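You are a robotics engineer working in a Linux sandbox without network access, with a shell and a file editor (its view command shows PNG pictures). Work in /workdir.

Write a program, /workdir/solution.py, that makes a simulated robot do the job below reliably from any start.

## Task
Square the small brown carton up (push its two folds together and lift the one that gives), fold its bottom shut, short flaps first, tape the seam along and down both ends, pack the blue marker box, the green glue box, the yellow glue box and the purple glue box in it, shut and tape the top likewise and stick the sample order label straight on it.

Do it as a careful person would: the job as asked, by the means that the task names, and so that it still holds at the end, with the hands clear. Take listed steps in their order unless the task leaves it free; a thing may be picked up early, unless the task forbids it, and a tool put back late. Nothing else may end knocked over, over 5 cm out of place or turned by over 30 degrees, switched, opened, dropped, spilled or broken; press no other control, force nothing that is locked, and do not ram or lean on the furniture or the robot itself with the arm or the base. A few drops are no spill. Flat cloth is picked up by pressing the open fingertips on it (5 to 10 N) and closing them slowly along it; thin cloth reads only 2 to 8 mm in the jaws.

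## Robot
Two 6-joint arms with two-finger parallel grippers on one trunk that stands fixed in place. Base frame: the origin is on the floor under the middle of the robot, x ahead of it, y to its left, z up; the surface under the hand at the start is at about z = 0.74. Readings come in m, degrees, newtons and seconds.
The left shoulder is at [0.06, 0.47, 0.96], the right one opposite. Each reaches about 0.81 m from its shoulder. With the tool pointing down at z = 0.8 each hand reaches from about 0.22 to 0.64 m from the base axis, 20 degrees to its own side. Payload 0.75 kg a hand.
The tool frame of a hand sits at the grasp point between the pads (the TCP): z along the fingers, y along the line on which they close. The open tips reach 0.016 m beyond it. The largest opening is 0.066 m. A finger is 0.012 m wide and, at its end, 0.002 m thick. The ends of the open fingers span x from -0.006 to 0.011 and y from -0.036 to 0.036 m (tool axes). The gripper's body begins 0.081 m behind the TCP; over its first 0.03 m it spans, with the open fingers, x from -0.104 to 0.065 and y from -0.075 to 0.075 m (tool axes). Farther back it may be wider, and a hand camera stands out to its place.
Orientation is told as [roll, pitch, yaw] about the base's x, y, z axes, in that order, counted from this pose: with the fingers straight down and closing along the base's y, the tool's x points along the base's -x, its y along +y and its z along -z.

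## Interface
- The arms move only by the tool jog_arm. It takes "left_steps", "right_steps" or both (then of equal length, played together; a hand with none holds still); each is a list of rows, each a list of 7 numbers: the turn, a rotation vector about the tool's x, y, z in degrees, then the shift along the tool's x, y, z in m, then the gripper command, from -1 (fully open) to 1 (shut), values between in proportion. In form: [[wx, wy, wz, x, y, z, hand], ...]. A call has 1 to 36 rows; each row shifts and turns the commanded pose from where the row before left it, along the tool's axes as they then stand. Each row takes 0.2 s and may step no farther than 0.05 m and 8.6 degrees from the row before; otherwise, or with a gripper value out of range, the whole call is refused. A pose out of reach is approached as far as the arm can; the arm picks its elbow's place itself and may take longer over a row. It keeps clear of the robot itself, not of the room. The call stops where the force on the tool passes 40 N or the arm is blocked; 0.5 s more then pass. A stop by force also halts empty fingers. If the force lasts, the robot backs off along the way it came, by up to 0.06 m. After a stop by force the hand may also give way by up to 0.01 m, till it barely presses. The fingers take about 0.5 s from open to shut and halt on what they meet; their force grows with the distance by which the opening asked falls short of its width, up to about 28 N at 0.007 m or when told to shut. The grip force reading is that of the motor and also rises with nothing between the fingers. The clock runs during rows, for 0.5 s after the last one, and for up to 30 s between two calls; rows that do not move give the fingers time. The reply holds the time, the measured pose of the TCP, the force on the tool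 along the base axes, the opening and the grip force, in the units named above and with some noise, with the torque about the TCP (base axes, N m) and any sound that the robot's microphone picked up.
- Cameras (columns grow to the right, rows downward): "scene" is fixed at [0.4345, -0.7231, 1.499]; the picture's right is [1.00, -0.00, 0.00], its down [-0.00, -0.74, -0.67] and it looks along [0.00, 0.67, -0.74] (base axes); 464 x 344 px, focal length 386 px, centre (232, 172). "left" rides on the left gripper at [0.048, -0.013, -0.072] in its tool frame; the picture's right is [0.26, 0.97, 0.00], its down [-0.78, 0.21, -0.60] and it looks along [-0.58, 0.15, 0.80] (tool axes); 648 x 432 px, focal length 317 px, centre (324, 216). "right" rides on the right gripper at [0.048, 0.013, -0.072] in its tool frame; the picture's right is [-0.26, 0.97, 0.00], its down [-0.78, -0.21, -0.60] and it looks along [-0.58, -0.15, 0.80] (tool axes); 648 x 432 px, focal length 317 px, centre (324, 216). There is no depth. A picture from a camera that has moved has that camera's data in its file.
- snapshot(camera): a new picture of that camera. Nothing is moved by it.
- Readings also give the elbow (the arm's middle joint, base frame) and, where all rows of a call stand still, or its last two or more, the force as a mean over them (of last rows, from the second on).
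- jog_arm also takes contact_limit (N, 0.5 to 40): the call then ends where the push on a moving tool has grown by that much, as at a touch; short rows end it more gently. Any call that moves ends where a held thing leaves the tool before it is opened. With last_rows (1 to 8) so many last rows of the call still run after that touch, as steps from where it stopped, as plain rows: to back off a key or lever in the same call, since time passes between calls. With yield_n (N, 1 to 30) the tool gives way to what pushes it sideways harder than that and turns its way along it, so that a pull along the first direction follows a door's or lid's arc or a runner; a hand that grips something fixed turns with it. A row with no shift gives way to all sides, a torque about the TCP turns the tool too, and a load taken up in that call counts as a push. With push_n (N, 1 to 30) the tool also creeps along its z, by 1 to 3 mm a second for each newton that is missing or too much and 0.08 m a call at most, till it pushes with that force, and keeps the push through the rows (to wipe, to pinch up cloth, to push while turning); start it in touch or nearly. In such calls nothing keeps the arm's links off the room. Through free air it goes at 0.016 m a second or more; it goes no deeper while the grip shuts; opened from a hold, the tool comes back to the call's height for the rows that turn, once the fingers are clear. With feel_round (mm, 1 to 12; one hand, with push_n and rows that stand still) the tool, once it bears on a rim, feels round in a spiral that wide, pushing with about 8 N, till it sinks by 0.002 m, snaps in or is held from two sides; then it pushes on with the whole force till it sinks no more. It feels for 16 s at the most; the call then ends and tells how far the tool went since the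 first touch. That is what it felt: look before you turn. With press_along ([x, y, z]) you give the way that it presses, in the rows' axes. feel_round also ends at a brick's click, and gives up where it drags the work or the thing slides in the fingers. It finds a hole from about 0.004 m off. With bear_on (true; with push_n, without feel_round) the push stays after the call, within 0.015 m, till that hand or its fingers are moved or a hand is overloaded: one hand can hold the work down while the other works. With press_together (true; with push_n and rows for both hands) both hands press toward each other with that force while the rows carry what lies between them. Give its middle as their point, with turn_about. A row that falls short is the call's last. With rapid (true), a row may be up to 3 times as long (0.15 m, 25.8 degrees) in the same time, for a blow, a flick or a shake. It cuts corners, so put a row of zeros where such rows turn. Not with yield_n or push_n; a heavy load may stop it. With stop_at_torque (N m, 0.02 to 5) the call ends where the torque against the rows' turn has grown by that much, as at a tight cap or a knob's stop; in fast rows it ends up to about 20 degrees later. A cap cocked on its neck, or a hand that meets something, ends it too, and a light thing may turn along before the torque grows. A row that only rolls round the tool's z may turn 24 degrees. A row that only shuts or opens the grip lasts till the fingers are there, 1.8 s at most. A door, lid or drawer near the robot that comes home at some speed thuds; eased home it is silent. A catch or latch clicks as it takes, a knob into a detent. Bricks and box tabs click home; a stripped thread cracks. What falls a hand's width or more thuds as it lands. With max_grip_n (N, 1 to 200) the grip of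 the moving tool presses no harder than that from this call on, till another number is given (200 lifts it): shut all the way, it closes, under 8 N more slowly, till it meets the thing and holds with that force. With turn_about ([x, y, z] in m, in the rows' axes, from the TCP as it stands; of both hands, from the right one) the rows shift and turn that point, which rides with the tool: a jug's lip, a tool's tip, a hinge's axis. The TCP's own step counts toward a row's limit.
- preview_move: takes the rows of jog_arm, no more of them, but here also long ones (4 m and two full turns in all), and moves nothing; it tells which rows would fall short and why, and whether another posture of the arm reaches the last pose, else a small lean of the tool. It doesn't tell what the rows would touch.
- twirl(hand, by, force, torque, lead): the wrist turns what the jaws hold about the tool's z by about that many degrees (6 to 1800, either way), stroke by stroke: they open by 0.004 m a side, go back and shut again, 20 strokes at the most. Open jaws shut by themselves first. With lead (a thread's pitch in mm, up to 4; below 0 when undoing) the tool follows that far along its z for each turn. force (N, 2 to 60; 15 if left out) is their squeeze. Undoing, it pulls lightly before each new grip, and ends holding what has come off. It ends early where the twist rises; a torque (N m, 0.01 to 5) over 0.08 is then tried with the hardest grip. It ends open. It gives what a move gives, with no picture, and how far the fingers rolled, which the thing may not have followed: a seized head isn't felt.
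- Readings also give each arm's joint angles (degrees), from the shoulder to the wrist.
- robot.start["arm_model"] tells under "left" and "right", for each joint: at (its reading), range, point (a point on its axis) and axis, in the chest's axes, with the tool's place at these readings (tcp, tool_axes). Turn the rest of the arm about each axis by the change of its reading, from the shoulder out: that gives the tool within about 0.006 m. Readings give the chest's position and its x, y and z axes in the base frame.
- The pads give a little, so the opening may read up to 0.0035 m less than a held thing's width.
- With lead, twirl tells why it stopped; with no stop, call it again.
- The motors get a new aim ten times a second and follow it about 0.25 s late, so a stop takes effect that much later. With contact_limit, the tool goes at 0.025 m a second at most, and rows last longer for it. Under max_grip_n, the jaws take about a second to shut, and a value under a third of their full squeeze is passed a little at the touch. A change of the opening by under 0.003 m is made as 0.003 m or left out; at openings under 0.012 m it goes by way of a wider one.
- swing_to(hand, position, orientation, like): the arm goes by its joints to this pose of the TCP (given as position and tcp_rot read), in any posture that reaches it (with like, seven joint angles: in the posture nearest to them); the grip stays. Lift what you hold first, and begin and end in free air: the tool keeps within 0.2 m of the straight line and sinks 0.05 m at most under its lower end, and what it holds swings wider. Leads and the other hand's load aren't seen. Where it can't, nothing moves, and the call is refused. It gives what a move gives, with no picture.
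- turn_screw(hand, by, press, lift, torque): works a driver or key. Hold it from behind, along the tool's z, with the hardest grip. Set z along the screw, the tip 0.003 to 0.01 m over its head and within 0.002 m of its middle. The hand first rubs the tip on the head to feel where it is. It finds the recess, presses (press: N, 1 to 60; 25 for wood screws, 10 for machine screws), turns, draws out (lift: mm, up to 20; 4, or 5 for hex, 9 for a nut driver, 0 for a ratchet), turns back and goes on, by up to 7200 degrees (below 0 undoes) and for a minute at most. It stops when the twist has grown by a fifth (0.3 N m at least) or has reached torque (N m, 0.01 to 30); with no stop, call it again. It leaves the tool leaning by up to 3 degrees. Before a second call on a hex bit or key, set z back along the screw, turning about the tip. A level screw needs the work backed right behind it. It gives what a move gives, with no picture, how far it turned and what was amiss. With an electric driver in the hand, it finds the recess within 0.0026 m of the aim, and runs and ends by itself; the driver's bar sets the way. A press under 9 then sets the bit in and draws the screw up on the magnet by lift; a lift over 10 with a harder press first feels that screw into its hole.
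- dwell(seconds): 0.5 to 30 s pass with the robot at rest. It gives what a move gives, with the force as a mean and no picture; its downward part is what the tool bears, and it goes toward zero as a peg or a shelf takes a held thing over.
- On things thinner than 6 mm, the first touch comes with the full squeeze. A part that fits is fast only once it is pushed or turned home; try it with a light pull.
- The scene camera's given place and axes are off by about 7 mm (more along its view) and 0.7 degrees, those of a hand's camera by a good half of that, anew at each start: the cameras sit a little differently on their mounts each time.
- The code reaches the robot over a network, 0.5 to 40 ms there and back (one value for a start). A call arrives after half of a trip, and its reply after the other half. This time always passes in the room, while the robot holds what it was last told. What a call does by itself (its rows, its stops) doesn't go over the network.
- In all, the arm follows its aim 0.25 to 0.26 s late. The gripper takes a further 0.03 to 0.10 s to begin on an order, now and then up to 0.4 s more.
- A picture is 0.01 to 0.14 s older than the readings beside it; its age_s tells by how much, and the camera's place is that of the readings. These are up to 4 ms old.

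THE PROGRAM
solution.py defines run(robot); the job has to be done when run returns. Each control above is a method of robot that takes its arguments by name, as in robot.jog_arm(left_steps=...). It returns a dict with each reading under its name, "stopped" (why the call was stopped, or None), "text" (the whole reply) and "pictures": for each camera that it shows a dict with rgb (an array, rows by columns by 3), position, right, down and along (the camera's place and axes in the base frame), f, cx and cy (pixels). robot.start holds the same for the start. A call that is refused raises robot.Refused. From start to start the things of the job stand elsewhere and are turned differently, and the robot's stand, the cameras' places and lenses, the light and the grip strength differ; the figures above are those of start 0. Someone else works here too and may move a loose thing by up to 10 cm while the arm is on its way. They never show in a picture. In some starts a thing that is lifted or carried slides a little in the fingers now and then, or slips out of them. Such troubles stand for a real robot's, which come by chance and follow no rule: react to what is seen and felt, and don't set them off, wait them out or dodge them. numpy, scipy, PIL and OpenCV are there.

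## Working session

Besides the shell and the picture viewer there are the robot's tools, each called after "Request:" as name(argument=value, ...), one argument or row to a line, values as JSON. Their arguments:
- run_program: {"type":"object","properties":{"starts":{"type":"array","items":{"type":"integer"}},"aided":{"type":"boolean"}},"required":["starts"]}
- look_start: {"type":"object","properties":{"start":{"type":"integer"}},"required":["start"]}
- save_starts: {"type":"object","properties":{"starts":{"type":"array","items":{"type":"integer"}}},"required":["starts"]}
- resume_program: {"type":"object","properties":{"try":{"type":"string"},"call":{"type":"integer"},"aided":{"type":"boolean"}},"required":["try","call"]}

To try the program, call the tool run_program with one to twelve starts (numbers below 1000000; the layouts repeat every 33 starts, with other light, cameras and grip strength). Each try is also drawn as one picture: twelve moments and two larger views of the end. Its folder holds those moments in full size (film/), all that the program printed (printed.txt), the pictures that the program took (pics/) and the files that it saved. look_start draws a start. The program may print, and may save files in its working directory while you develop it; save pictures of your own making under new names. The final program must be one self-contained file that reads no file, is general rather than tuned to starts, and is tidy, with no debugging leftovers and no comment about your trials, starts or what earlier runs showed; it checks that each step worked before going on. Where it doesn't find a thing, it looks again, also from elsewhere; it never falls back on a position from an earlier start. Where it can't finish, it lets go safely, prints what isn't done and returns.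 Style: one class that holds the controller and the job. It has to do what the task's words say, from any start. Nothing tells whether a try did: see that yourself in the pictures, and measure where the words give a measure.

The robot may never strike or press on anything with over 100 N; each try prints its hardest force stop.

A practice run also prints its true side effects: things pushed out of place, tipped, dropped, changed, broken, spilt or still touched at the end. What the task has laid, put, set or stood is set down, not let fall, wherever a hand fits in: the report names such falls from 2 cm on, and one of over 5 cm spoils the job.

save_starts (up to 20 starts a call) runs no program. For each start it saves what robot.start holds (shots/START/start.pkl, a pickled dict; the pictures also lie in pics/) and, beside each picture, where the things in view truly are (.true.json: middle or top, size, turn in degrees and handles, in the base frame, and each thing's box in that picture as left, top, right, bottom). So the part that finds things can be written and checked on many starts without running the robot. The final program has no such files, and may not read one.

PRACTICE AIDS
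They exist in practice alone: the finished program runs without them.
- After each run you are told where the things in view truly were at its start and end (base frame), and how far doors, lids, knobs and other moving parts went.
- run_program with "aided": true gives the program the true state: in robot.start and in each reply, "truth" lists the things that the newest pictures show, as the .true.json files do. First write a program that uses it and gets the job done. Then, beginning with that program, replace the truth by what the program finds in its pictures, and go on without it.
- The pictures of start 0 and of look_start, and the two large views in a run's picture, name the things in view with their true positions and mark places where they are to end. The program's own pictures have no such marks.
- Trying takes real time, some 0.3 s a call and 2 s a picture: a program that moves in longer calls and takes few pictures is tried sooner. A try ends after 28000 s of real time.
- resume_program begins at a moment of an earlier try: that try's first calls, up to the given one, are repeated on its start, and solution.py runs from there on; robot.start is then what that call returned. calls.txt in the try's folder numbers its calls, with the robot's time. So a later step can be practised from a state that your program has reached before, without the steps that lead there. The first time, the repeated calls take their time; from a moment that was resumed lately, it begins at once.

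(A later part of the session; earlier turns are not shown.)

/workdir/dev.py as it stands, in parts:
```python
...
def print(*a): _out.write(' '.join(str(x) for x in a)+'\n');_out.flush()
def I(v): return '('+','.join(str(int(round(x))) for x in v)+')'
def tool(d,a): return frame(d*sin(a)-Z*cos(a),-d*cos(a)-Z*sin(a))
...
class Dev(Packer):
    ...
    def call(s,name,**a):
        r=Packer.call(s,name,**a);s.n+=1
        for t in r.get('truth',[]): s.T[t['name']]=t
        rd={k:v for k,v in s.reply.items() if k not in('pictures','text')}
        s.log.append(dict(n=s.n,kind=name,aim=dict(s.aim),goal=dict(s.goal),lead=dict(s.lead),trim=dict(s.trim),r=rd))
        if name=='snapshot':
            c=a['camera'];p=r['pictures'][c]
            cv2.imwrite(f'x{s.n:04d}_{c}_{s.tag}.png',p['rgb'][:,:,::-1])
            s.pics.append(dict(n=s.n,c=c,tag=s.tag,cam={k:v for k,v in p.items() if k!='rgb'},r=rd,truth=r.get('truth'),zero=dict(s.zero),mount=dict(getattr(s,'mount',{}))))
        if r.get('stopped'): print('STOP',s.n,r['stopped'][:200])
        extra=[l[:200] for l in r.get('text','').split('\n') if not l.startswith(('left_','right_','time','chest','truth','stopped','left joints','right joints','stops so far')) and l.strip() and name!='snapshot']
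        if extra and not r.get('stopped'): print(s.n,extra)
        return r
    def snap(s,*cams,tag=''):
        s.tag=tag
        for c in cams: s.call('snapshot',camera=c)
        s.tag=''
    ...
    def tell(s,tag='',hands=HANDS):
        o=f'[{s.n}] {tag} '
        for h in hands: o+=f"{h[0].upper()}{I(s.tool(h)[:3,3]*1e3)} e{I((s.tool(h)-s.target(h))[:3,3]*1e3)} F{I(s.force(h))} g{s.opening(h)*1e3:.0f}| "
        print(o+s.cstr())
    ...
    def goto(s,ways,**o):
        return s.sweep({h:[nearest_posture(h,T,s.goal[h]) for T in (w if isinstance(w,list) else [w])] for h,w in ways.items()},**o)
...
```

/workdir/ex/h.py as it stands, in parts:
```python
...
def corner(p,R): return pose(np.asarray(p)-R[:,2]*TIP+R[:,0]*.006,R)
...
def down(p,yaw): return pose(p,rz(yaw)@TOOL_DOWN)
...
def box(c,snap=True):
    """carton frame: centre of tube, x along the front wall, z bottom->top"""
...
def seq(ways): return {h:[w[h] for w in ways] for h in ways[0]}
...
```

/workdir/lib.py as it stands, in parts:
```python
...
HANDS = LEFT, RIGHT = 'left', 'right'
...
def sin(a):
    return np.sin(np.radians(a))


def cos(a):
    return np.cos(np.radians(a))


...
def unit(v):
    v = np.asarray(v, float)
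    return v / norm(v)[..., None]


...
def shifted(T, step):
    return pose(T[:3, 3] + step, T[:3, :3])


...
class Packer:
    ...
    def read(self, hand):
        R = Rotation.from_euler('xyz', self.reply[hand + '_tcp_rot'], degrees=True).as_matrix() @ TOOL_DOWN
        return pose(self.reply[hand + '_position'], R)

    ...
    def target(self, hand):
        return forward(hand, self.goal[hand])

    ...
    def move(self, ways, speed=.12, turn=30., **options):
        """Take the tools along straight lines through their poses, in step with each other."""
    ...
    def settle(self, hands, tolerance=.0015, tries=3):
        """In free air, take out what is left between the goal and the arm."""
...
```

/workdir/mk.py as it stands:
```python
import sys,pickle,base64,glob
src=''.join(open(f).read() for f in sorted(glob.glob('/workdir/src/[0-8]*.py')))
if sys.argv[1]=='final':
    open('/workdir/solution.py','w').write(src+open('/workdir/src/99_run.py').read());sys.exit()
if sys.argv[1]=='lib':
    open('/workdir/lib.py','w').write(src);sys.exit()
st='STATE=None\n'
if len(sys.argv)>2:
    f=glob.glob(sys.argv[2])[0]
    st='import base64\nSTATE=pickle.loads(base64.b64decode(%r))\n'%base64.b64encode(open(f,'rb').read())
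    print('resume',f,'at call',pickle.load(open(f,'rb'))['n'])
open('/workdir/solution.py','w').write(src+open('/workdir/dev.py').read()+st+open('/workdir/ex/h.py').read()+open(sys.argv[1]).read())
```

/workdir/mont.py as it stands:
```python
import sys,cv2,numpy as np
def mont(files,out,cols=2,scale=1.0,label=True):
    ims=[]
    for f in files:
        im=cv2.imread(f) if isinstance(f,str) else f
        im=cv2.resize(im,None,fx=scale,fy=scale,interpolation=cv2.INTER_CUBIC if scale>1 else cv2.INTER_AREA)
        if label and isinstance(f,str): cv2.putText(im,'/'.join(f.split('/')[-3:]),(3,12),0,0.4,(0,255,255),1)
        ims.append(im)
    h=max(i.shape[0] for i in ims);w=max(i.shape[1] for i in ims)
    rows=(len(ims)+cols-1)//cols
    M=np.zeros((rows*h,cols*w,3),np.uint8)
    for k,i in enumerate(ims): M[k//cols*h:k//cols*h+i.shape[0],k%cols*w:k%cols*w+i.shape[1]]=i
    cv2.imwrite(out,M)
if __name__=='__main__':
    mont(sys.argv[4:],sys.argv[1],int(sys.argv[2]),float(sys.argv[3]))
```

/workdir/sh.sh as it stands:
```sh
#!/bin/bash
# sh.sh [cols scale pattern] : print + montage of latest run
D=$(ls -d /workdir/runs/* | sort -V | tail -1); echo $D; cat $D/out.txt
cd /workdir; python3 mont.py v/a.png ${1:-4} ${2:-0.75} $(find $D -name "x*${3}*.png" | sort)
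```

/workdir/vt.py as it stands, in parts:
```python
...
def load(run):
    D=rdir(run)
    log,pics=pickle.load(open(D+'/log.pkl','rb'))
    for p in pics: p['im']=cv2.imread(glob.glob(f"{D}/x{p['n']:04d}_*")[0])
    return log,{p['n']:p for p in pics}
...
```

Request:
resume_program(
  try="runs/026_start26",
  call=40,
  aided=true,
)

```text
start 26: the program ran to its end; ended at 96 s after 21 calls; force stops 0; side effects: none; picture: runs/033_start26/film.png
truly, at the start (base frame, m): small brown carton middle [0.478, -0.049, 0.742], turned -84.0 degrees; blue marker box middle [0.68, 0.209, 0.76], turned -24.0 degrees; small brown carton inside top [0.433, -0.054, 0.828], turned -84.0 degrees; green glue box middle [0.718, 0.331, 0.761], turned 36.0 degrees; yellow glue box middle [0.544, 0.165, 0.754], turned -94.0 degrees; purple glue box middle [0.562, 0.355, 0.754], turned -4.0 degrees; sample order label middle [0.636, -0.388, 0.815], turned -79.0 degrees; small brown carton left bottom flap middle [0.385, -0.024, 0.749], turned to 0.0 degrees (shut 90.0, open 0.0); small brown carton front bottom flap middle [0.385, -0.059, 0.742], turned to 0.0 degrees (shut 90.0, open 0.0); small brown carton back bottom flap middle [0.402, -0.228, 0.752], turned to 0.0 degrees (shut 90.0, open 0.0); small brown carton left wall middle [0.474, -0.015, 0.749], turned to 2.0 degrees (shut 90.0, open 0.0); small brown carton back wall middle [0.496, -0.218, 0.752], turned to 178.0 degrees (shut 90.0, open 0.0); small brown carton left top flap middle [0.564, -0.005, 0.749], turned to 0.0 degrees (shut 90.0, open 0.0); small brown carton front top flap middle [0.571, -0.04, 0.742], turned to 0.0 degrees (shut 90.0, open 0.0); small brown carton back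 top flap middle [0.589, -0.209, 0.752], turned to 0.0 degrees (shut 90.0, open 0.0)
truly, at the end (base frame, m): small brown carton middle [0.292, -0.001, 0.872], turned -90.0 degrees; blue marker box middle [0.68, 0.209, 0.76], turned -24.0 degrees; small brown carton inside top [0.378, -0.001, 0.919], turned -90.0 degrees; green glue box middle [0.718, 0.331, 0.761], turned 36.0 degrees; yellow glue box middle [0.399, 0.435, 0.754], turned 119.0 degrees; purple glue box middle [0.562, 0.355, 0.754], turned -4.0 degrees; sample order label middle [0.636, -0.388, 0.815], turned -79.0 degrees; small brown carton right bottom flap middle [0.376, -0.123, 0.964], turned to 0.4 degrees (shut 90.0, open 0.0); small brown carton left bottom flap middle [0.377, 0.12, 0.964], turned to 0.3 degrees (shut 90.0, open 0.0); small brown carton right wall middle [0.379, -0.124, 0.874], turned to 89.4 degrees (shut 90.0, open 0.0); small brown carton left wall middle [0.38, 0.12, 0.874], turned to 89.4 degrees (shut 90.0, open 0.0); small brown carton back bottom flap middle [0.463, -0.003, 0.97], turned to 0.2 degrees (shut 90.0, open 0.0); small brown carton front bottom flap middle [0.29, -0.001, 0.965], turned to 0.5 degrees (shut 90.0, open 0.0); small brown carton back wall middle [0.466, -0.003, 0.876], turned to 90.6 degrees (shut 90.0, open 0.0); small brown carton right top flap middle [0.381, -0.124, 0.784], turned to 0.0 degrees (shut 90.0, open 0.0); small brown carton left top flap middle [0.382, 0.12, 0.784], turned to 0.2 degrees (shut 90.0, open 0.0)
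truly, parts that move: small brown carton left bottom flap turns from 90 (shut) to 0 (open) degrees: 0 at the start, 0 to 1 on the way, 0.3 at the end; small brown carton front bottom flap turns from 90 (shut) to 0 (open) degrees: 0 at the start, 0 to 0.5 on the way, 0.5 at the end; small brown carton back bottom flap turns from 90 (shut) to 0 (open) degrees: 0 at the start, 0 to 0.2 on the way, 0.2 at the end; small brown carton left wall turns from 90 (shut) to 0 (open) degrees: 2 at the start, 2 to 90.5 on the way, 89.4 at the end; small brown carton back wall turns from 90 (shut) to 0 (open) degrees: 178 at the start, 89.5 to 178 on the way, 90.6 at the end; small brown carton left top flap turns from 90 (shut) to 0 (open) degrees: 0 at the start, 0 to 0.2 on the way, 0.2 at the end; small brown carton front top flap turns from 90 (shut) to 0 (open) degrees: 0 at the start, 0 to 0.1 on the way, 0.1 at the end; small brown carton back top flap turns from 90 (shut) to 0 (open) degrees: 0 at the start, 0 to 0.2 on the way, 0.2 at the end
```

```bash
cd /workdir && ./sh.sh 4 0.75
```

```text
/workdir/runs/033_start26
[[ 0.13   0.     0.991  0.5  ]
 [-0.991 -0.     0.13  -0.118]
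 [ 0.    -1.    -0.     0.829]
 [ 0.     0.     0.     1.   ]] 86.8
[45] pre L(307,-21,861) e(0,1,1) F(-1,5,2) g39| R(339,-263,861) e(0,-1,1) F(1,3,-4) g40| LW87 
['(82,49,73,-67,76,119)', '(61,13,150,-118,54,164)']
[50] in L(369,-14,828) e(1,0,0) F(-1,6,2) g39| R(400,-254,829) e(0,1,1) F(1,0,-4) g40| B(500,-114,742) y-83 t0 LW87 
[51] grip L(370,-14,828) e(1,0,0) F(-1,6,3) g2| R(401,-254,830) e(1,0,1) F(0,-1,0) g2| B(502,-119,742) y-82 t0 LW89 RB2 
[54] roll (0, 15, 30) L(373,32,957) e(-1,0,-6) F(1,-2,-3) g2| R(396,-211,962) e(0,-1,-1) F(-3,-2,-2) g2| B(439,-86,823) y-85 t31 LW89 
[56] roll (45, 60) L(380,78,1023) e(1,1,-1) F(-5,7,-4) g2| R(391,-167,1023) e(0,-1,-1) F(-4,-4,-3) g2| B(365,-47,878) y-88 t61 LW90 
[58] roll (75, 90) L(385,123,1014) e(0,1,0) F(-9,7,-4) g2| R(385,-123,1013) e(0,-1,-1) F(-7,-6,-4) g2| B(295,-1,897) y-91 t90 LW90 
[60] down L(385,123,993) e(0,1,-1) F(9,-7,4) g2| R(385,-123,994) e(0,-1,0) F(8,6,5) g2| B(294,-1,878) y-91 t90 LW90 
['(40,42,43,19,115,45)', '(40,42,43,19,115,45)']
Traceback (most recent call last):
  File "solution.py", line 344, in run
    try: job(c)
         ~~~^^^
  File "solution.py", line 434, in job
    c.grip({h:.03 for h in HANDS});c.move(pinch(at(90,0),G,back=.05),speed=.1);c.snap('scene');c.tell('free')
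                                   ~~~~~~^^^^^^^^^^^^^^^^^^^^^^^^^^^^^^^^^^^^^
  File "solution.py", line 248, in move
    raise Trouble(f'the {hand} arm cannot follow its way')
<run_path>.Trouble: the left arm cannot follow its way
```

View /workdir/v/a.png

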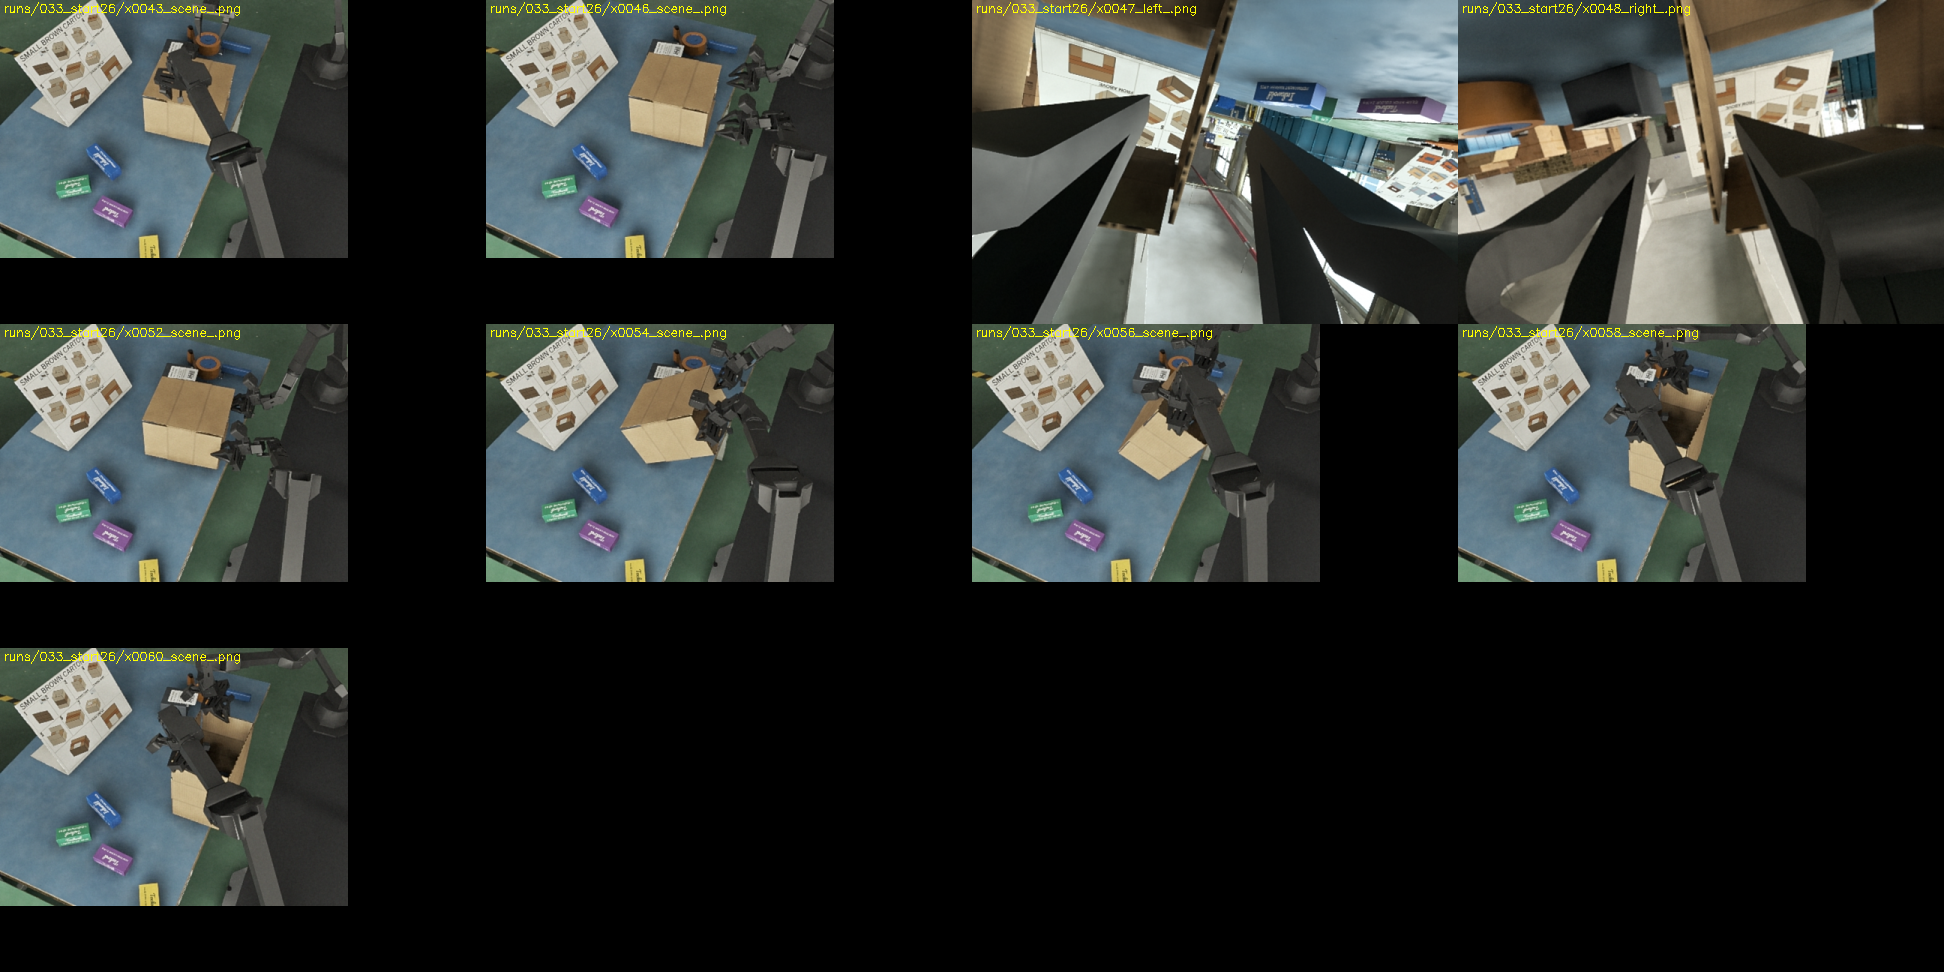

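```bash
cd /workdir && python3 - <<'EOF'
s=open('dev.py').read()
s=s.replace("lead=dict(s.lead),trim=dict(s.trim),r=rd))","lead=dict(s.lead),trim=dict(s.trim),r=rd,st=pickle.dumps({k:v for k,v in s.__dict__.items() if k not in('robot','reply','log','pics') and not k.startswith('big')})))")
open('dev.py','w').write(s)
s=open('mk.py').read()
s=s.replace("""if len(sys.argv)>2:
""","""if len(sys.argv)>2 and ':' in sys.argv[2]:
    r,n=sys.argv[2].split(':');d=glob.glob(f'/workdir/runs/{r}*')[0]
    e=[e for e in pickle.load(open(d+'/log.pkl','rb'))[0] if e['n']==int(n)][0]
    if 'st' in e: b=e['st']
    else:
        x=pickle.load(open(glob.glob('/workdir/runs/026*/state_square.pkl')[0],'rb'));x.update({k:e[k] for k in('n','aim','goal','lead','trim')});x['gap']={h:e['r'][h+'_finger_gap'] for h in x['gap']};b=pickle.dumps(x)
    st='import base64\\nSTATE=pickle.loads(base64.b64decode(%r))\\n'%base64.b64encode(b);print('resume',d,n,e['kind'])
elif len(sys.argv)>2:
""")
open('mk.py','w').write(s)
EOF
cat >> ex/h.py <<'EOF'
def upright(c,snap=True):
    """rim centre, u (to the right), v (away from the robot) of a standing carton"""
    C,th=box(c,snap);u=C[:3,0]*np.sign(-C[1,0]);u[2]=0;u=unit(u)
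    return C[:3,3]+.05*Z,u,np.cross(Z,u)
def short(o,u,a,tilt,r=.06):
    return {h:corner(o+s*u*(.1215-r*sin(a)+.002*cos(a))+Z*(r*cos(a)+.002*sin(a)),tool(-s*u,tilt)) for h,s in((LEFT,-1),(RIGHT,1))}
EOF
cat > ex/c2.py <<'EOF'
def job(c):
    o,u,v=upright(c);print(o,u,v)
    c.move({h:down(c.target(h)[:3,3]+.05*Z,0) for h in HANDS});c.gap={h:.05 for h in HANDS}
    P=short(o,u,-25,35)
    c.goto({h:[shifted(P[h],.08*Z),P[h]] for h in HANDS});c.settle(HANDS);c.snap('scene');c.tell('pre');print([I(c.goal[h]) for h in HANDS])
    tl=lambda a:np.interp(a,[0,90,120,160],[35,35,25,14])
    for top in(60,90,110,130,150):
        for a0,a1 in ((0,top//2),(top//2,top)):
            c.move(seq([short(o,u,a,tl(a)) for a in np.linspace(a0,a1,4)]),speed=.06);c.snap('scene');c.tell(f'at {a1}')
        c.move(seq([short(o,u,a,tl(a)) for a in np.linspace(top,-10,8)]),speed=.1);c.snap('scene');c.tell(f'free {top}')
EOF
python3 mk.py ex/c2.py 033:61
```

```text
resume /workdir/runs/033_start26 61 jog_arm
```

Request:
resume_program(
  try="runs/033_start26",
  call=61,
  aided=true,
)

```text
start 26: the program ran to its end; ended at 140 s after 36 calls; force stops 0; side effects: none; picture: runs/034_start26/film.png
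truly, at the start (base frame, m): small brown carton middle [0.478, -0.049, 0.742], turned -84.0 degrees; blue marker box middle [0.68, 0.209, 0.76], turned -24.0 degrees; small brown carton inside top [0.433, -0.054, 0.828], turned -84.0 degrees; green glue box middle [0.718, 0.331, 0.761], turned 36.0 degrees; yellow glue box middle [0.544, 0.165, 0.754], turned -94.0 degrees; purple glue box middle [0.562, 0.355, 0.754], turned -4.0 degrees; sample order label middle [0.636, -0.388, 0.815], turned -79.0 degrees; small brown carton left bottom flap middle [0.385, -0.024, 0.749], turned to 0.0 degrees (shut 90.0, open 0.0); small brown carton front bottom flap middle [0.385, -0.059, 0.742], turned to 0.0 degrees (shut 90.0, open 0.0); small brown carton back bottom flap middle [0.402, -0.228, 0.752], turned to 0.0 degrees (shut 90.0, open 0.0); small brown carton left wall middle [0.474, -0.015, 0.749], turned to 2.0 degrees (shut 90.0, open 0.0); small brown carton back wall middle [0.496, -0.218, 0.752], turned to 178.0 degrees (shut 90.0, open 0.0); small brown carton left top flap middle [0.564, -0.005, 0.749], turned to 0.0 degrees (shut 90.0, open 0.0); small brown carton front top flap middle [0.571, -0.04, 0.742], turned to 0.0 degrees (shut 90.0, open 0.0); small brown carton back top flap middle [0.589, -0.209, 0.752], turned to 0.0 degrees (shut 90.0, open 0.0)
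truly, at the end (base frame, m): small brown carton middle [0.292, 0.0, 0.872], turned -91.0 degrees; blue marker box middle [0.68, 0.209, 0.76], turned -24.0 degrees; small brown carton inside top [0.378, -0.002, 0.919], turned -91.0 degrees; green glue box middle [0.718, 0.331, 0.761], turned 36.0 degrees; yellow glue box middle [0.399, 0.435, 0.754], turned 119.0 degrees; purple glue box middle [0.562, 0.355, 0.754], turned -4.0 degrees; sample order label middle [0.636, -0.388, 0.815], turned -79.0 degrees; small brown carton left bottom flap middle [0.379, 0.077, 0.928], turned to 80.6 degrees (shut 90.0, open 0.0); small brown carton right bottom flap middle [0.377, -0.082, 0.928], turned to 80.9 degrees (shut 90.0, open 0.0); small brown carton left wall middle [0.382, 0.119, 0.874], turned to 89.5 degrees (shut 90.0, open 0.0); small brown carton right wall middle [0.377, -0.125, 0.874], turned to 89.5 degrees (shut 90.0, open 0.0); small brown carton back bottom flap middle [0.463, -0.005, 0.97], turned to 0.2 degrees (shut 90.0, open 0.0); small brown carton front bottom flap middle [0.29, 0.0, 0.965], turned to 0.5 degrees (shut 90.0, open 0.0); small brown carton back wall middle [0.466, -0.005, 0.877], turned to 90.5 degrees (shut 90.0, open 0.0); small brown carton left top flap middle [0.384, 0.119, 0.784], turned to -0.4 degrees (shut 90.0, open 0.0); small brown carton right top flap middle [0.379, -0.124, 0.784], turned to 0.3 degrees (shut 90.0, open 0.0)
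truly, parts that move: small brown carton left bottom flap turns from 90 (shut) to 0 (open) degrees: 0 at the start, 0 to 151.3 on the way, 80.6 at the end; small brown carton front bottom flap turns from 90 (shut) to 0 (open) degrees: 0 at the start, 0 to 0.5 on the way, 0.5 at the end; small brown carton back bottom flap turns from 90 (shut) to 0 (open) degrees: 0 at the start, 0 to 0.2 on the way, 0.2 at the end; small brown carton left wall turns from 90 (shut) to 0 (open) degrees: 2 at the start, 2 to 91.2 on the way, 89.5 at the end; small brown carton back wall turns from 90 (shut) to 0 (open) degrees: 178 at the start, 88.8 to 178 on the way, 90.5 at the end; small brown carton left top flap turns from 90 (shut) to 0 (open) degrees: 0 at the start, -0.4 to 0.8 on the way, -0.4 at the end; small brown carton front top flap turns from 90 (shut) to 0 (open) degrees: 0 at the start, 0 to 0.1 on the way, 0.1 at the end; small brown carton back top flap turns from 90 (shut) to 0 (open) degrees: 0 at the start, 0 to 1.3 on the way, 1.3 at the end
```

```bash
cd /workdir && ./sh.sh 5 0.7
```

```text
/workdir/runs/034_start26
[ 0.378 -0.002  0.924] [-0.02 -1.    0.  ] [ 1.   -0.02  0.  ]
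[67] pre L(381,161,988) e(0,0,1) F(0,0,-2) g50| R(375,-164,988) e(0,0,1) F(1,1,-2) g50| B(291,0,872) y-91 t88 LW90 
['(31,7,103,36,57,-77)', '(31,5,105,36,55,-75)']
[69] at 30 L(383,110,988) e(3,4,2) F(-4,8,1) g50| R(378,-114,987) e(2,-5,1) F(-3,-8,2) g50| B(291,-1,871) y-91 t88 LB23 LW89 RB23 
[71] at 60 L(383,86,970) e(4,2,5) F(-2,6,4) g50| R(379,-88,969) e(3,-2,4) F(-3,-8,3) g50| B(291,-1,871) y-91 t88 LB53 LW89 RB53 
[73] free 60 L(381,146,991) e(0,0,-1) F(5,-4,-1) g50| R(375,-150,992) e(0,-1,-1) F(4,4,0) g50| B(291,-1,871) y-91 t88 LB24 LW89 RB24 
[75] at 45 L(381,95,978) e(1,2,1) F(-4,6,1) g50| R(377,-98,978) e(1,-2,1) F(-4,-5,1) g50| B(292,-1,872) y-91 t88 LB41 LW89 RB40 
[77] at 90 L(381,76,941) e(1,2,5) F(1,2,6) g50| R(378,-78,941) e(2,-1,5) F(2,-1,6) g50| B(292,0,872) y-91 t88 LB90 LW89 RB88 
[79] free 90 L(381,147,991) e(0,1,-2) F(5,-4,0) g50| R(375,-150,992) e(-1,0,-1) F(5,4,-1) g50| B(291,0,872) y-91 t88 LB45 LW89 RB44 
[81] at 55 L(379,88,970) e(0,2,0) F(-5,4,0) g50| R(376,-90,970) e(0,-1,0) F(-4,-4,1) g50| B(292,1,872) y-91 t88 LB52 LW89 RB52 
[83] at 110 L(380,74,922) e(1,-2,6) F(-4,2,2) g50| R(375,-77,922) e(-1,2,5) F(-4,-2,3) g50| B(292,1,872) y-91 t88 LB111 LW89 RB110 
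[85] free 110 L(381,147,991) e(0,1,-2) F(4,-4,0) g50| R(374,-149,992) e(-1,0,-1) F(4,4,0) g50| B(292,1,872) y-91 t88 LB57 LW89 RB56 
[87] at 65 L(380,83,961) e(0,3,1) F(-4,4,1) g50| R(376,-85,961) e(0,-1,0) F(-3,-4,1) g50| B(292,1,872) y-91 t88 LB63 LW89 RB63 
[89] at 130 L(379,81,905) e(0,-3,5) F(-3,1,2) g50| R(374,-84,903) e(-2,3,4) F(-3,0,2) g50| B(292,1,872) y-91 t88 LB134 LW89 RB134 
[91] free 130 L(381,147,990) e(0,1,-2) F(5,-3,0) g50| R(374,-150,991) e(-1,-1,-1) F(5,4,0) g50| B(292,1,872) y-91 t88 LB70 LW89 RB70 
[93] at 75 L(379,79,952) e(-1,2,0) F(0,0,3) g50| R(376,-81,949) e(0,-2,-2) F(-1,-2,2) g50| B(292,1,872) y-91 t88 LB77 LW89 RB78 
[95] at 150 L(378,92,894) e(-2,-7,7) F(-4,-3,3) g50| R(375,-94,893) e(-1,8,6) F(-2,3,4) g51| B(292,0,872) y-91 t88 LB151 LW89 RB152 
[97] free 150 L(381,148,990) e(0,1,-2) F(5,-4,0) g50| R(374,-150,992) e(-1,0,-1) F(5,4,-1) g50| B(292,0,872) y-91 t88 LB81 LW90 RB81 
```

```bash
cd /workdir
ls -lt ex | head -40; grep -l -i gun ex/*.py; python3 - <<'EOF'
import json
d=json.load(open('/workdir/shots/26/'+[f for f in __import__('os').listdir('/workdir/shots/26') if 'true' in f][0])) if any('true' in f for f in __import__('os').listdir('/workdir/shots/26')) else None
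print(__import__('os').listdir('/workdir/shots/26'))
EOF
```

```text
total 100
-rw-r--r-- 1 agent agent  686 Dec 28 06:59 c2.py
-rw-r--r-- 1 agent agent 4277 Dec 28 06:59 h.py
-rw-r--r-- 1 agent agent 1227 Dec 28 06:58 c1.py
-rw-r--r-- 1 agent agent 1000 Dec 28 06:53 b1.py
-rw-r--r-- 1 agent agent  919 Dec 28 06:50 b2.py
-rw-r--r-- 1 agent agent 2139 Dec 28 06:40 a12.py
-rw-r--r-- 1 agent agent 2325 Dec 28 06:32 a11.py
-rw-r--r-- 1 agent agent 2119 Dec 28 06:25 a10.py
-rw-r--r-- 1 agent agent  552 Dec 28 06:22 a9.py
-rw-r--r-- 1 agent agent 1453 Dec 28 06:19 a8.py
-rw-r--r-- 1 agent agent 1201 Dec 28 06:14 a7.py
-rw-r--r-- 1 agent agent 1040 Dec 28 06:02 a6.py
-rw-r--r-- 1 agent agent 1199 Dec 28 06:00 a5.py
-rw-r--r-- 1 agent agent  838 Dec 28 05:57 a4.py
-rw-r--r-- 1 agent agent 1256 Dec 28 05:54 a3.py
-rw-r--r-- 1 agent agent 2814 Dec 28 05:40 _.py
-rw-r--r-- 1 agent agent 1336 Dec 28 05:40 cal.py
-rw-r--r-- 1 agent agent 1329 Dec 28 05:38 a2.py
-rw-r--r-- 1 agent agent  947 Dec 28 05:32 g4.py
-rw-r--r-- 1 agent agent 1388 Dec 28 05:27 g3.py
-rw-r--r-- 1 agent agent 1069 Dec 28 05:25 g2.py
-rw-r--r-- 1 agent agent  421 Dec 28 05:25 gc.py
-rw-r--r-- 1 agent agent 1423 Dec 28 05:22 g1.py
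-rw-r--r-- 1 agent agent 1292 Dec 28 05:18 a1.py
ex/_.py
ex/g1.py
ex/g2.py
ex/g3.py
ex/g4.py
ex/gc.py
['start.pkl', 'pics']
```

```bash
cd /workdir && ls runs/012*/ | head -30; sed -n '/^def job/,$p' runs/012*/solution.py 2>/dev/null | head -60; cat runs/012*/out.txt | cut -c1-220 | head -40
```

```text
calls.txt
film
film.png
log.pkl
out.txt
pics
printed.txt
solution.py
x0031_scene_.png
x0032_left_.png
x0038_left_.png
x0042_left_.png
x0044_left_.png
x0050_left_.png
x0054_left_.png
x0056_left_.png
x0057_scene_.png
def job(c):
    c.snap('scene');c.snap('left')
    def pose(ro,e):
        R=rx(90-e)@rpy([0,-3,0]);return (np.array(ro)-R@off,R)
    def tell(tag): c.tell(tag,['right']);print('    ',gun(c)[0])
    off=gun(c)[1];tell('start')
    z=.753
    for i in range(4):
        z-=.012;c.move(right=pose([.48,-.08,z],50),v=.03);tell('down')
    c.move(right=(None,),hold=5);c.snap('left')
    for y in (-.11,-.14,-.17):
        c.move(right=pose([.48,y,z],50),v=.04);tell('pull')
    c.snap('left')
    c.move(right=pose([.48,-.17,.80],50),v=.08);tell('up');c.snap('left')
    off=gun(c)[1]
    c.move(right=pose([.48,-.08,.80],80),v=.08);tell('up')
    for z in (.77,.76,.75,.74): c.move(right=pose([.48,-.08,z],80),v=.03);tell('down')
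    c.snap('left')
    for y in (-.11,-.14,-.17):
        c.move(right=pose([.48,y,z],80),v=.04);tell('pull')
    c.snap('left')
    c.move(right=pose([.48,-.17,.80],80),v=.08);tell('up');c.snap('left');c.snap('scene')
[32] start R (482,-212,982) e(-1,2,8) F(1,-1,5) g22| B[478 -51 742] y-84 t0 LW2 
     phi 96 dy 15 handle in tool (-6,-2,19) roller (480,-72,765) tq [0.42, 0.03, 0.12]
[33] down R (484,-211,970) e(-2,4,10) F(1,0,6) g22| B[478 -51 742] y-84 t0 LW2 
     phi 95 dy 22 handle in tool (-6,-2,19) roller (484,-66,761) tq [0.72, 0.04, 0.15]
[34] down R (486,-210,962) e(0,5,14) F(1,-1,9) g23| B[478 -51 742] y-84 t0 LW2 
     phi 96 dy 26 handle in tool (-6,-2,18) roller (486,-61,758) tq [1.07, 0.05, 0.19]
[35] down R (487,-207,956) e(2,8,20) F(1,-1,12) g23| B[478 -51 742] y-84 t0 LW2 
     phi 95 dy 27 handle in tool (-5,-1,18) roller (492,-54,756) tq [1.81, 0.18, 0.26]
[36] down R (488,-206,950) e(3,9,26) F(1,-1,16) g24| B[478 -51 742] y-84 t0 LW2 
     phi 96 dy 28 handle in tool (-5,0,18) roller (492,-50,754) tq [2.23, 0.26, 0.26]
[39] pull R (487,-238,933) e(1,7,9) F(1,0,4) g26| B[479 -51 742] y-84 t0 LW2 
     phi 81 dy 32 handle in tool (-10,5,13) roller (549,-89,748) tq [1.09, -0.39, 0.18]
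[40] pull R (487,-264,927) e(1,11,3) F(4,5,4) g26| B[479 -51 742] y-84 t0 LW2 
     phi 81 dy 35 handle in tool (-11,5,12) roller (551,-113,745) tq [1.32, -0.71, 0.01]
[41] pull R (487,-294,923) e(1,11,-1) F(3,4,4) g26| B[479 -51 742] y-84 t0 LW2 
     phi 80 dy 36 handle in tool (-12,6,12) roller (551,-141,743) tq [1.37, -0.63, 0.07]
[43] up R (483,-304,993) e(-3,1,-27) F(1,1,-7) g19| B[479 -51 742] y-84 t0 LW2 
     phi 73 dy 10 handle in tool (-22,-2,14) roller (575,-186,780) tq [-0.31, 0.16, -0.1]
[45] up R (381,-85,1035) e(4,-6,-4) F(-2,-8,-5) g19| B[479 -51 742] y-84 t0 LW2 
     phi 70 dy 6 handle in tool (-27,-1,10) roller (501,-93,804) tq [-0.08, -0.01, -0.21]
[46] down R (380,-82,1010) e(3,-3,1) F(2,-1,0) g19| B[479 -51 742] y-84 t0 LW2 
     phi 68 dy 7 handle in tool (-28,-1,9) roller (509,-89,784) tq [-0.24, 0.18, -0.18]
[47] down R (379,-82,999) e(2,-3,0) F(3,-1,-1) g19| B[479 -51 742] y-84 t0 LW2 
     phi 67 dy 7 handle in tool (-27,-1,10) roller (511,-90,775) tq [-0.24, 0.11, -0.23]
[48] down R (378,-80,990) e(1,-1,1) F(2,2,2) g19| B[479 -51 742] y-84 t0 LW2 
     phi 66 dy 7 handle in tool (-27,-1,8) roller (516,-87,769) tq [-0.42, -0.07, -0.09]
[49] down R (376,-78,983) e(0,1,4) F(0,0,2) g19| B[479 -51 742] y-84 t0 LW2 
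     phi 63 dy 6 handle in tool (-28,-1,8) roller (528,-84,771) tq [-0.35, -0.09, 0.0]
[51] pull R (371,-101,967) e(-6,8,-12) F(4,7,2) g18| B[479 -51 742] y-84 t0 LW2 
     phi 56 dy 15 handle in tool (-30,1,4) roller (541,-99,771) tq [0.09, -0.02, 0.28]
[52] pull R (374,-134,967) e(-3,5,-11) F(5,7,0) g19| B[479 -51 742] y-84 t0 LW2 
     phi 56 dy 22 handle in tool (-30,3,5) roller (544,-124,774) tq [0.09, -0.12, 0.2]
[53] pull R (375,-164,967) e(-2,5,-11) F(5,6,-1) g18| B[479 -51 742] y-84 t0 LW2 
     phi 56 dy 22 handle in tool (-30,3,5) roller (545,-155,774) tq [0.08, -0.12, 0.24]
[55] up R (375,-167,1016) e(-2,2,-23) F(-1,1,-7) g18| B[479 -51 742] y-84 t0 LW2 
     phi 81 dy 15 handle in tool (-26,0,14) roller (444,-165,768) tq [-0.06, 0.1, 0.02]
```

```bash
cd /workdir && cat ex/gc.py ex/g3.py; python3 - <<'EOF'
import pickle
log,pics=pickle.load(open('runs/034_start26/log.pkl','rb'))
for t in log[-1]['r']['truth']:
    if 'gun' in t['name'] or 'label' in t['name'] or 'tape' in t['name'] or 'inside' in t['name'] or t['name'].endswith('left bottom flap'): print(t)
print([t['name'] for t in log[-1]['r']['truth']])
EOF
grep -h "tape\|gun" runs/012*/calls.txt | head -3; python3 mont.py v/a.png 3 0.9 runs/012*/x0032* runs/012*/x0038* runs/012*/x0044*
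```

```text
def gun(c):
    t=c.T['blue tape gun'];p,R=c.meas('right');y=R[:,1]
    d=np.array(t['centre'])-t['handles'][0];x=unit(d-y*(d@y));G=np.c_[x,y,np.cross(x,y)]
    ro=np.array(t['centre'])+G@[.1415,-.0505,0]
    xl=R.T@unit(d-y*.017)
    return f"phi {np.degrees(np.arctan2(xl[2],-xl[0])):.0f} dy {d@y*1e3:.0f} handle in tool {I(R.T@(t['handles'][0]-p)*1e3)} roller {I(ro*1e3)} tq {c.last['right_wrist_torque']}",R.T@(ro-p)
def job(c):
    c.snap('scene')
    c.move(right=(None,rpy([0,-18,0])));c.move(right=(None,rpy([0,-3,0])),hold=2);print(gun(c)[0])
    def tool(d,a): 
        a=np.radians(a);return frame(d*np.sin(a)-Z*np.cos(a),-d*np.cos(a)-Z*np.sin(a))
    RL=tool(unit([.3,-1,0]),25)
    c.move(left=([.41,.04,.80],RL));c.move(left=([.41,.04,.74],),v=.02,contact_limit=6);c.move(left=(c.cmd['left'][0]-.008*Z,));c.tell('hold')
    def pose(ro,e):
        R=rx(90-e)@rpy([0,-3,0]);return (np.array(ro)-R@off,R)
    def tell(tag): c.tell(tag,['right']);print('    ',gun(c)[0])
    off=gun(c)[1]
    c.move(right=pose([.48,-.1,.83],50));off=gun(c)[1];tell('above')
    c.move(right=pose([.48,-.08,.785],50));tell('near');c.snap('left')
    z=.785
    for i in range(4):
        z-=.008;c.move(right=pose([.48,-.08,z],50),v=.03);tell('down')
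    c.snap('left');c.mark('pressed')
    for y in (-.1,-.13,-.16,-.2):
        c.move(right=pose([.48,y,z],50),v=.05);tell('pull')
    c.snap('left');c.snap('scene');c.mark('laid')
    for e in (70,90,105,120,135):
        c.move(right=pose([.48,-.2,z],e),v=.08);tell(f'tilt {e}');print([l for l in c.last['text'].split('\n') if ':' not in l or 'heard' in l or 'sound' in l])
        if e>=105: c.snap('left')
    c.move(right=pose([.48,-.22,z+.07],100),v=.08);tell('off');c.snap('left');c.snap('scene')
    print([t for t in c.T.values() if 'tape' in t['name']])
{'name': 'small brown carton inside', 'top': [0.378, -0.002, 0.919], 'size': [0.228, 0.158], 'yaw': -91.0}
{'name': 'sample order label', 'centre': [0.636, -0.388, 0.815], 'size': [0.076, 0.114, 0.0], 'yaw': -79.0, 'tilt': 0, 'foot_top_z': [0.814, 0.816]}
{'name': 'small brown carton left bottom flap', 'centre': [0.379, 0.077, 0.928], 'handles': [[0.405, 0.041, 0.934]], 'moves': 'turns', 'axis': [1.0, -0.03, 0.03], 'pivot': [0.38, 0.119, 0.921], 'now': 80.6, 'shut_open': [90.0, 0.0]}
['small brown carton', 'blue marker box', 'small brown carton inside', 'green glue box', 'yellow glue box', 'purple glue box', 'sample order label', 'small brown carton left bottom flap', 'small brown carton right bottom flap', 'small brown carton left wall', 'small brown carton right wall', 'small brown carton back bottom flap', 'small brown carton front bottom flap', 'small brown carton back wall', 'small brown carton left top flap', 'small brown carton right top flap']
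```

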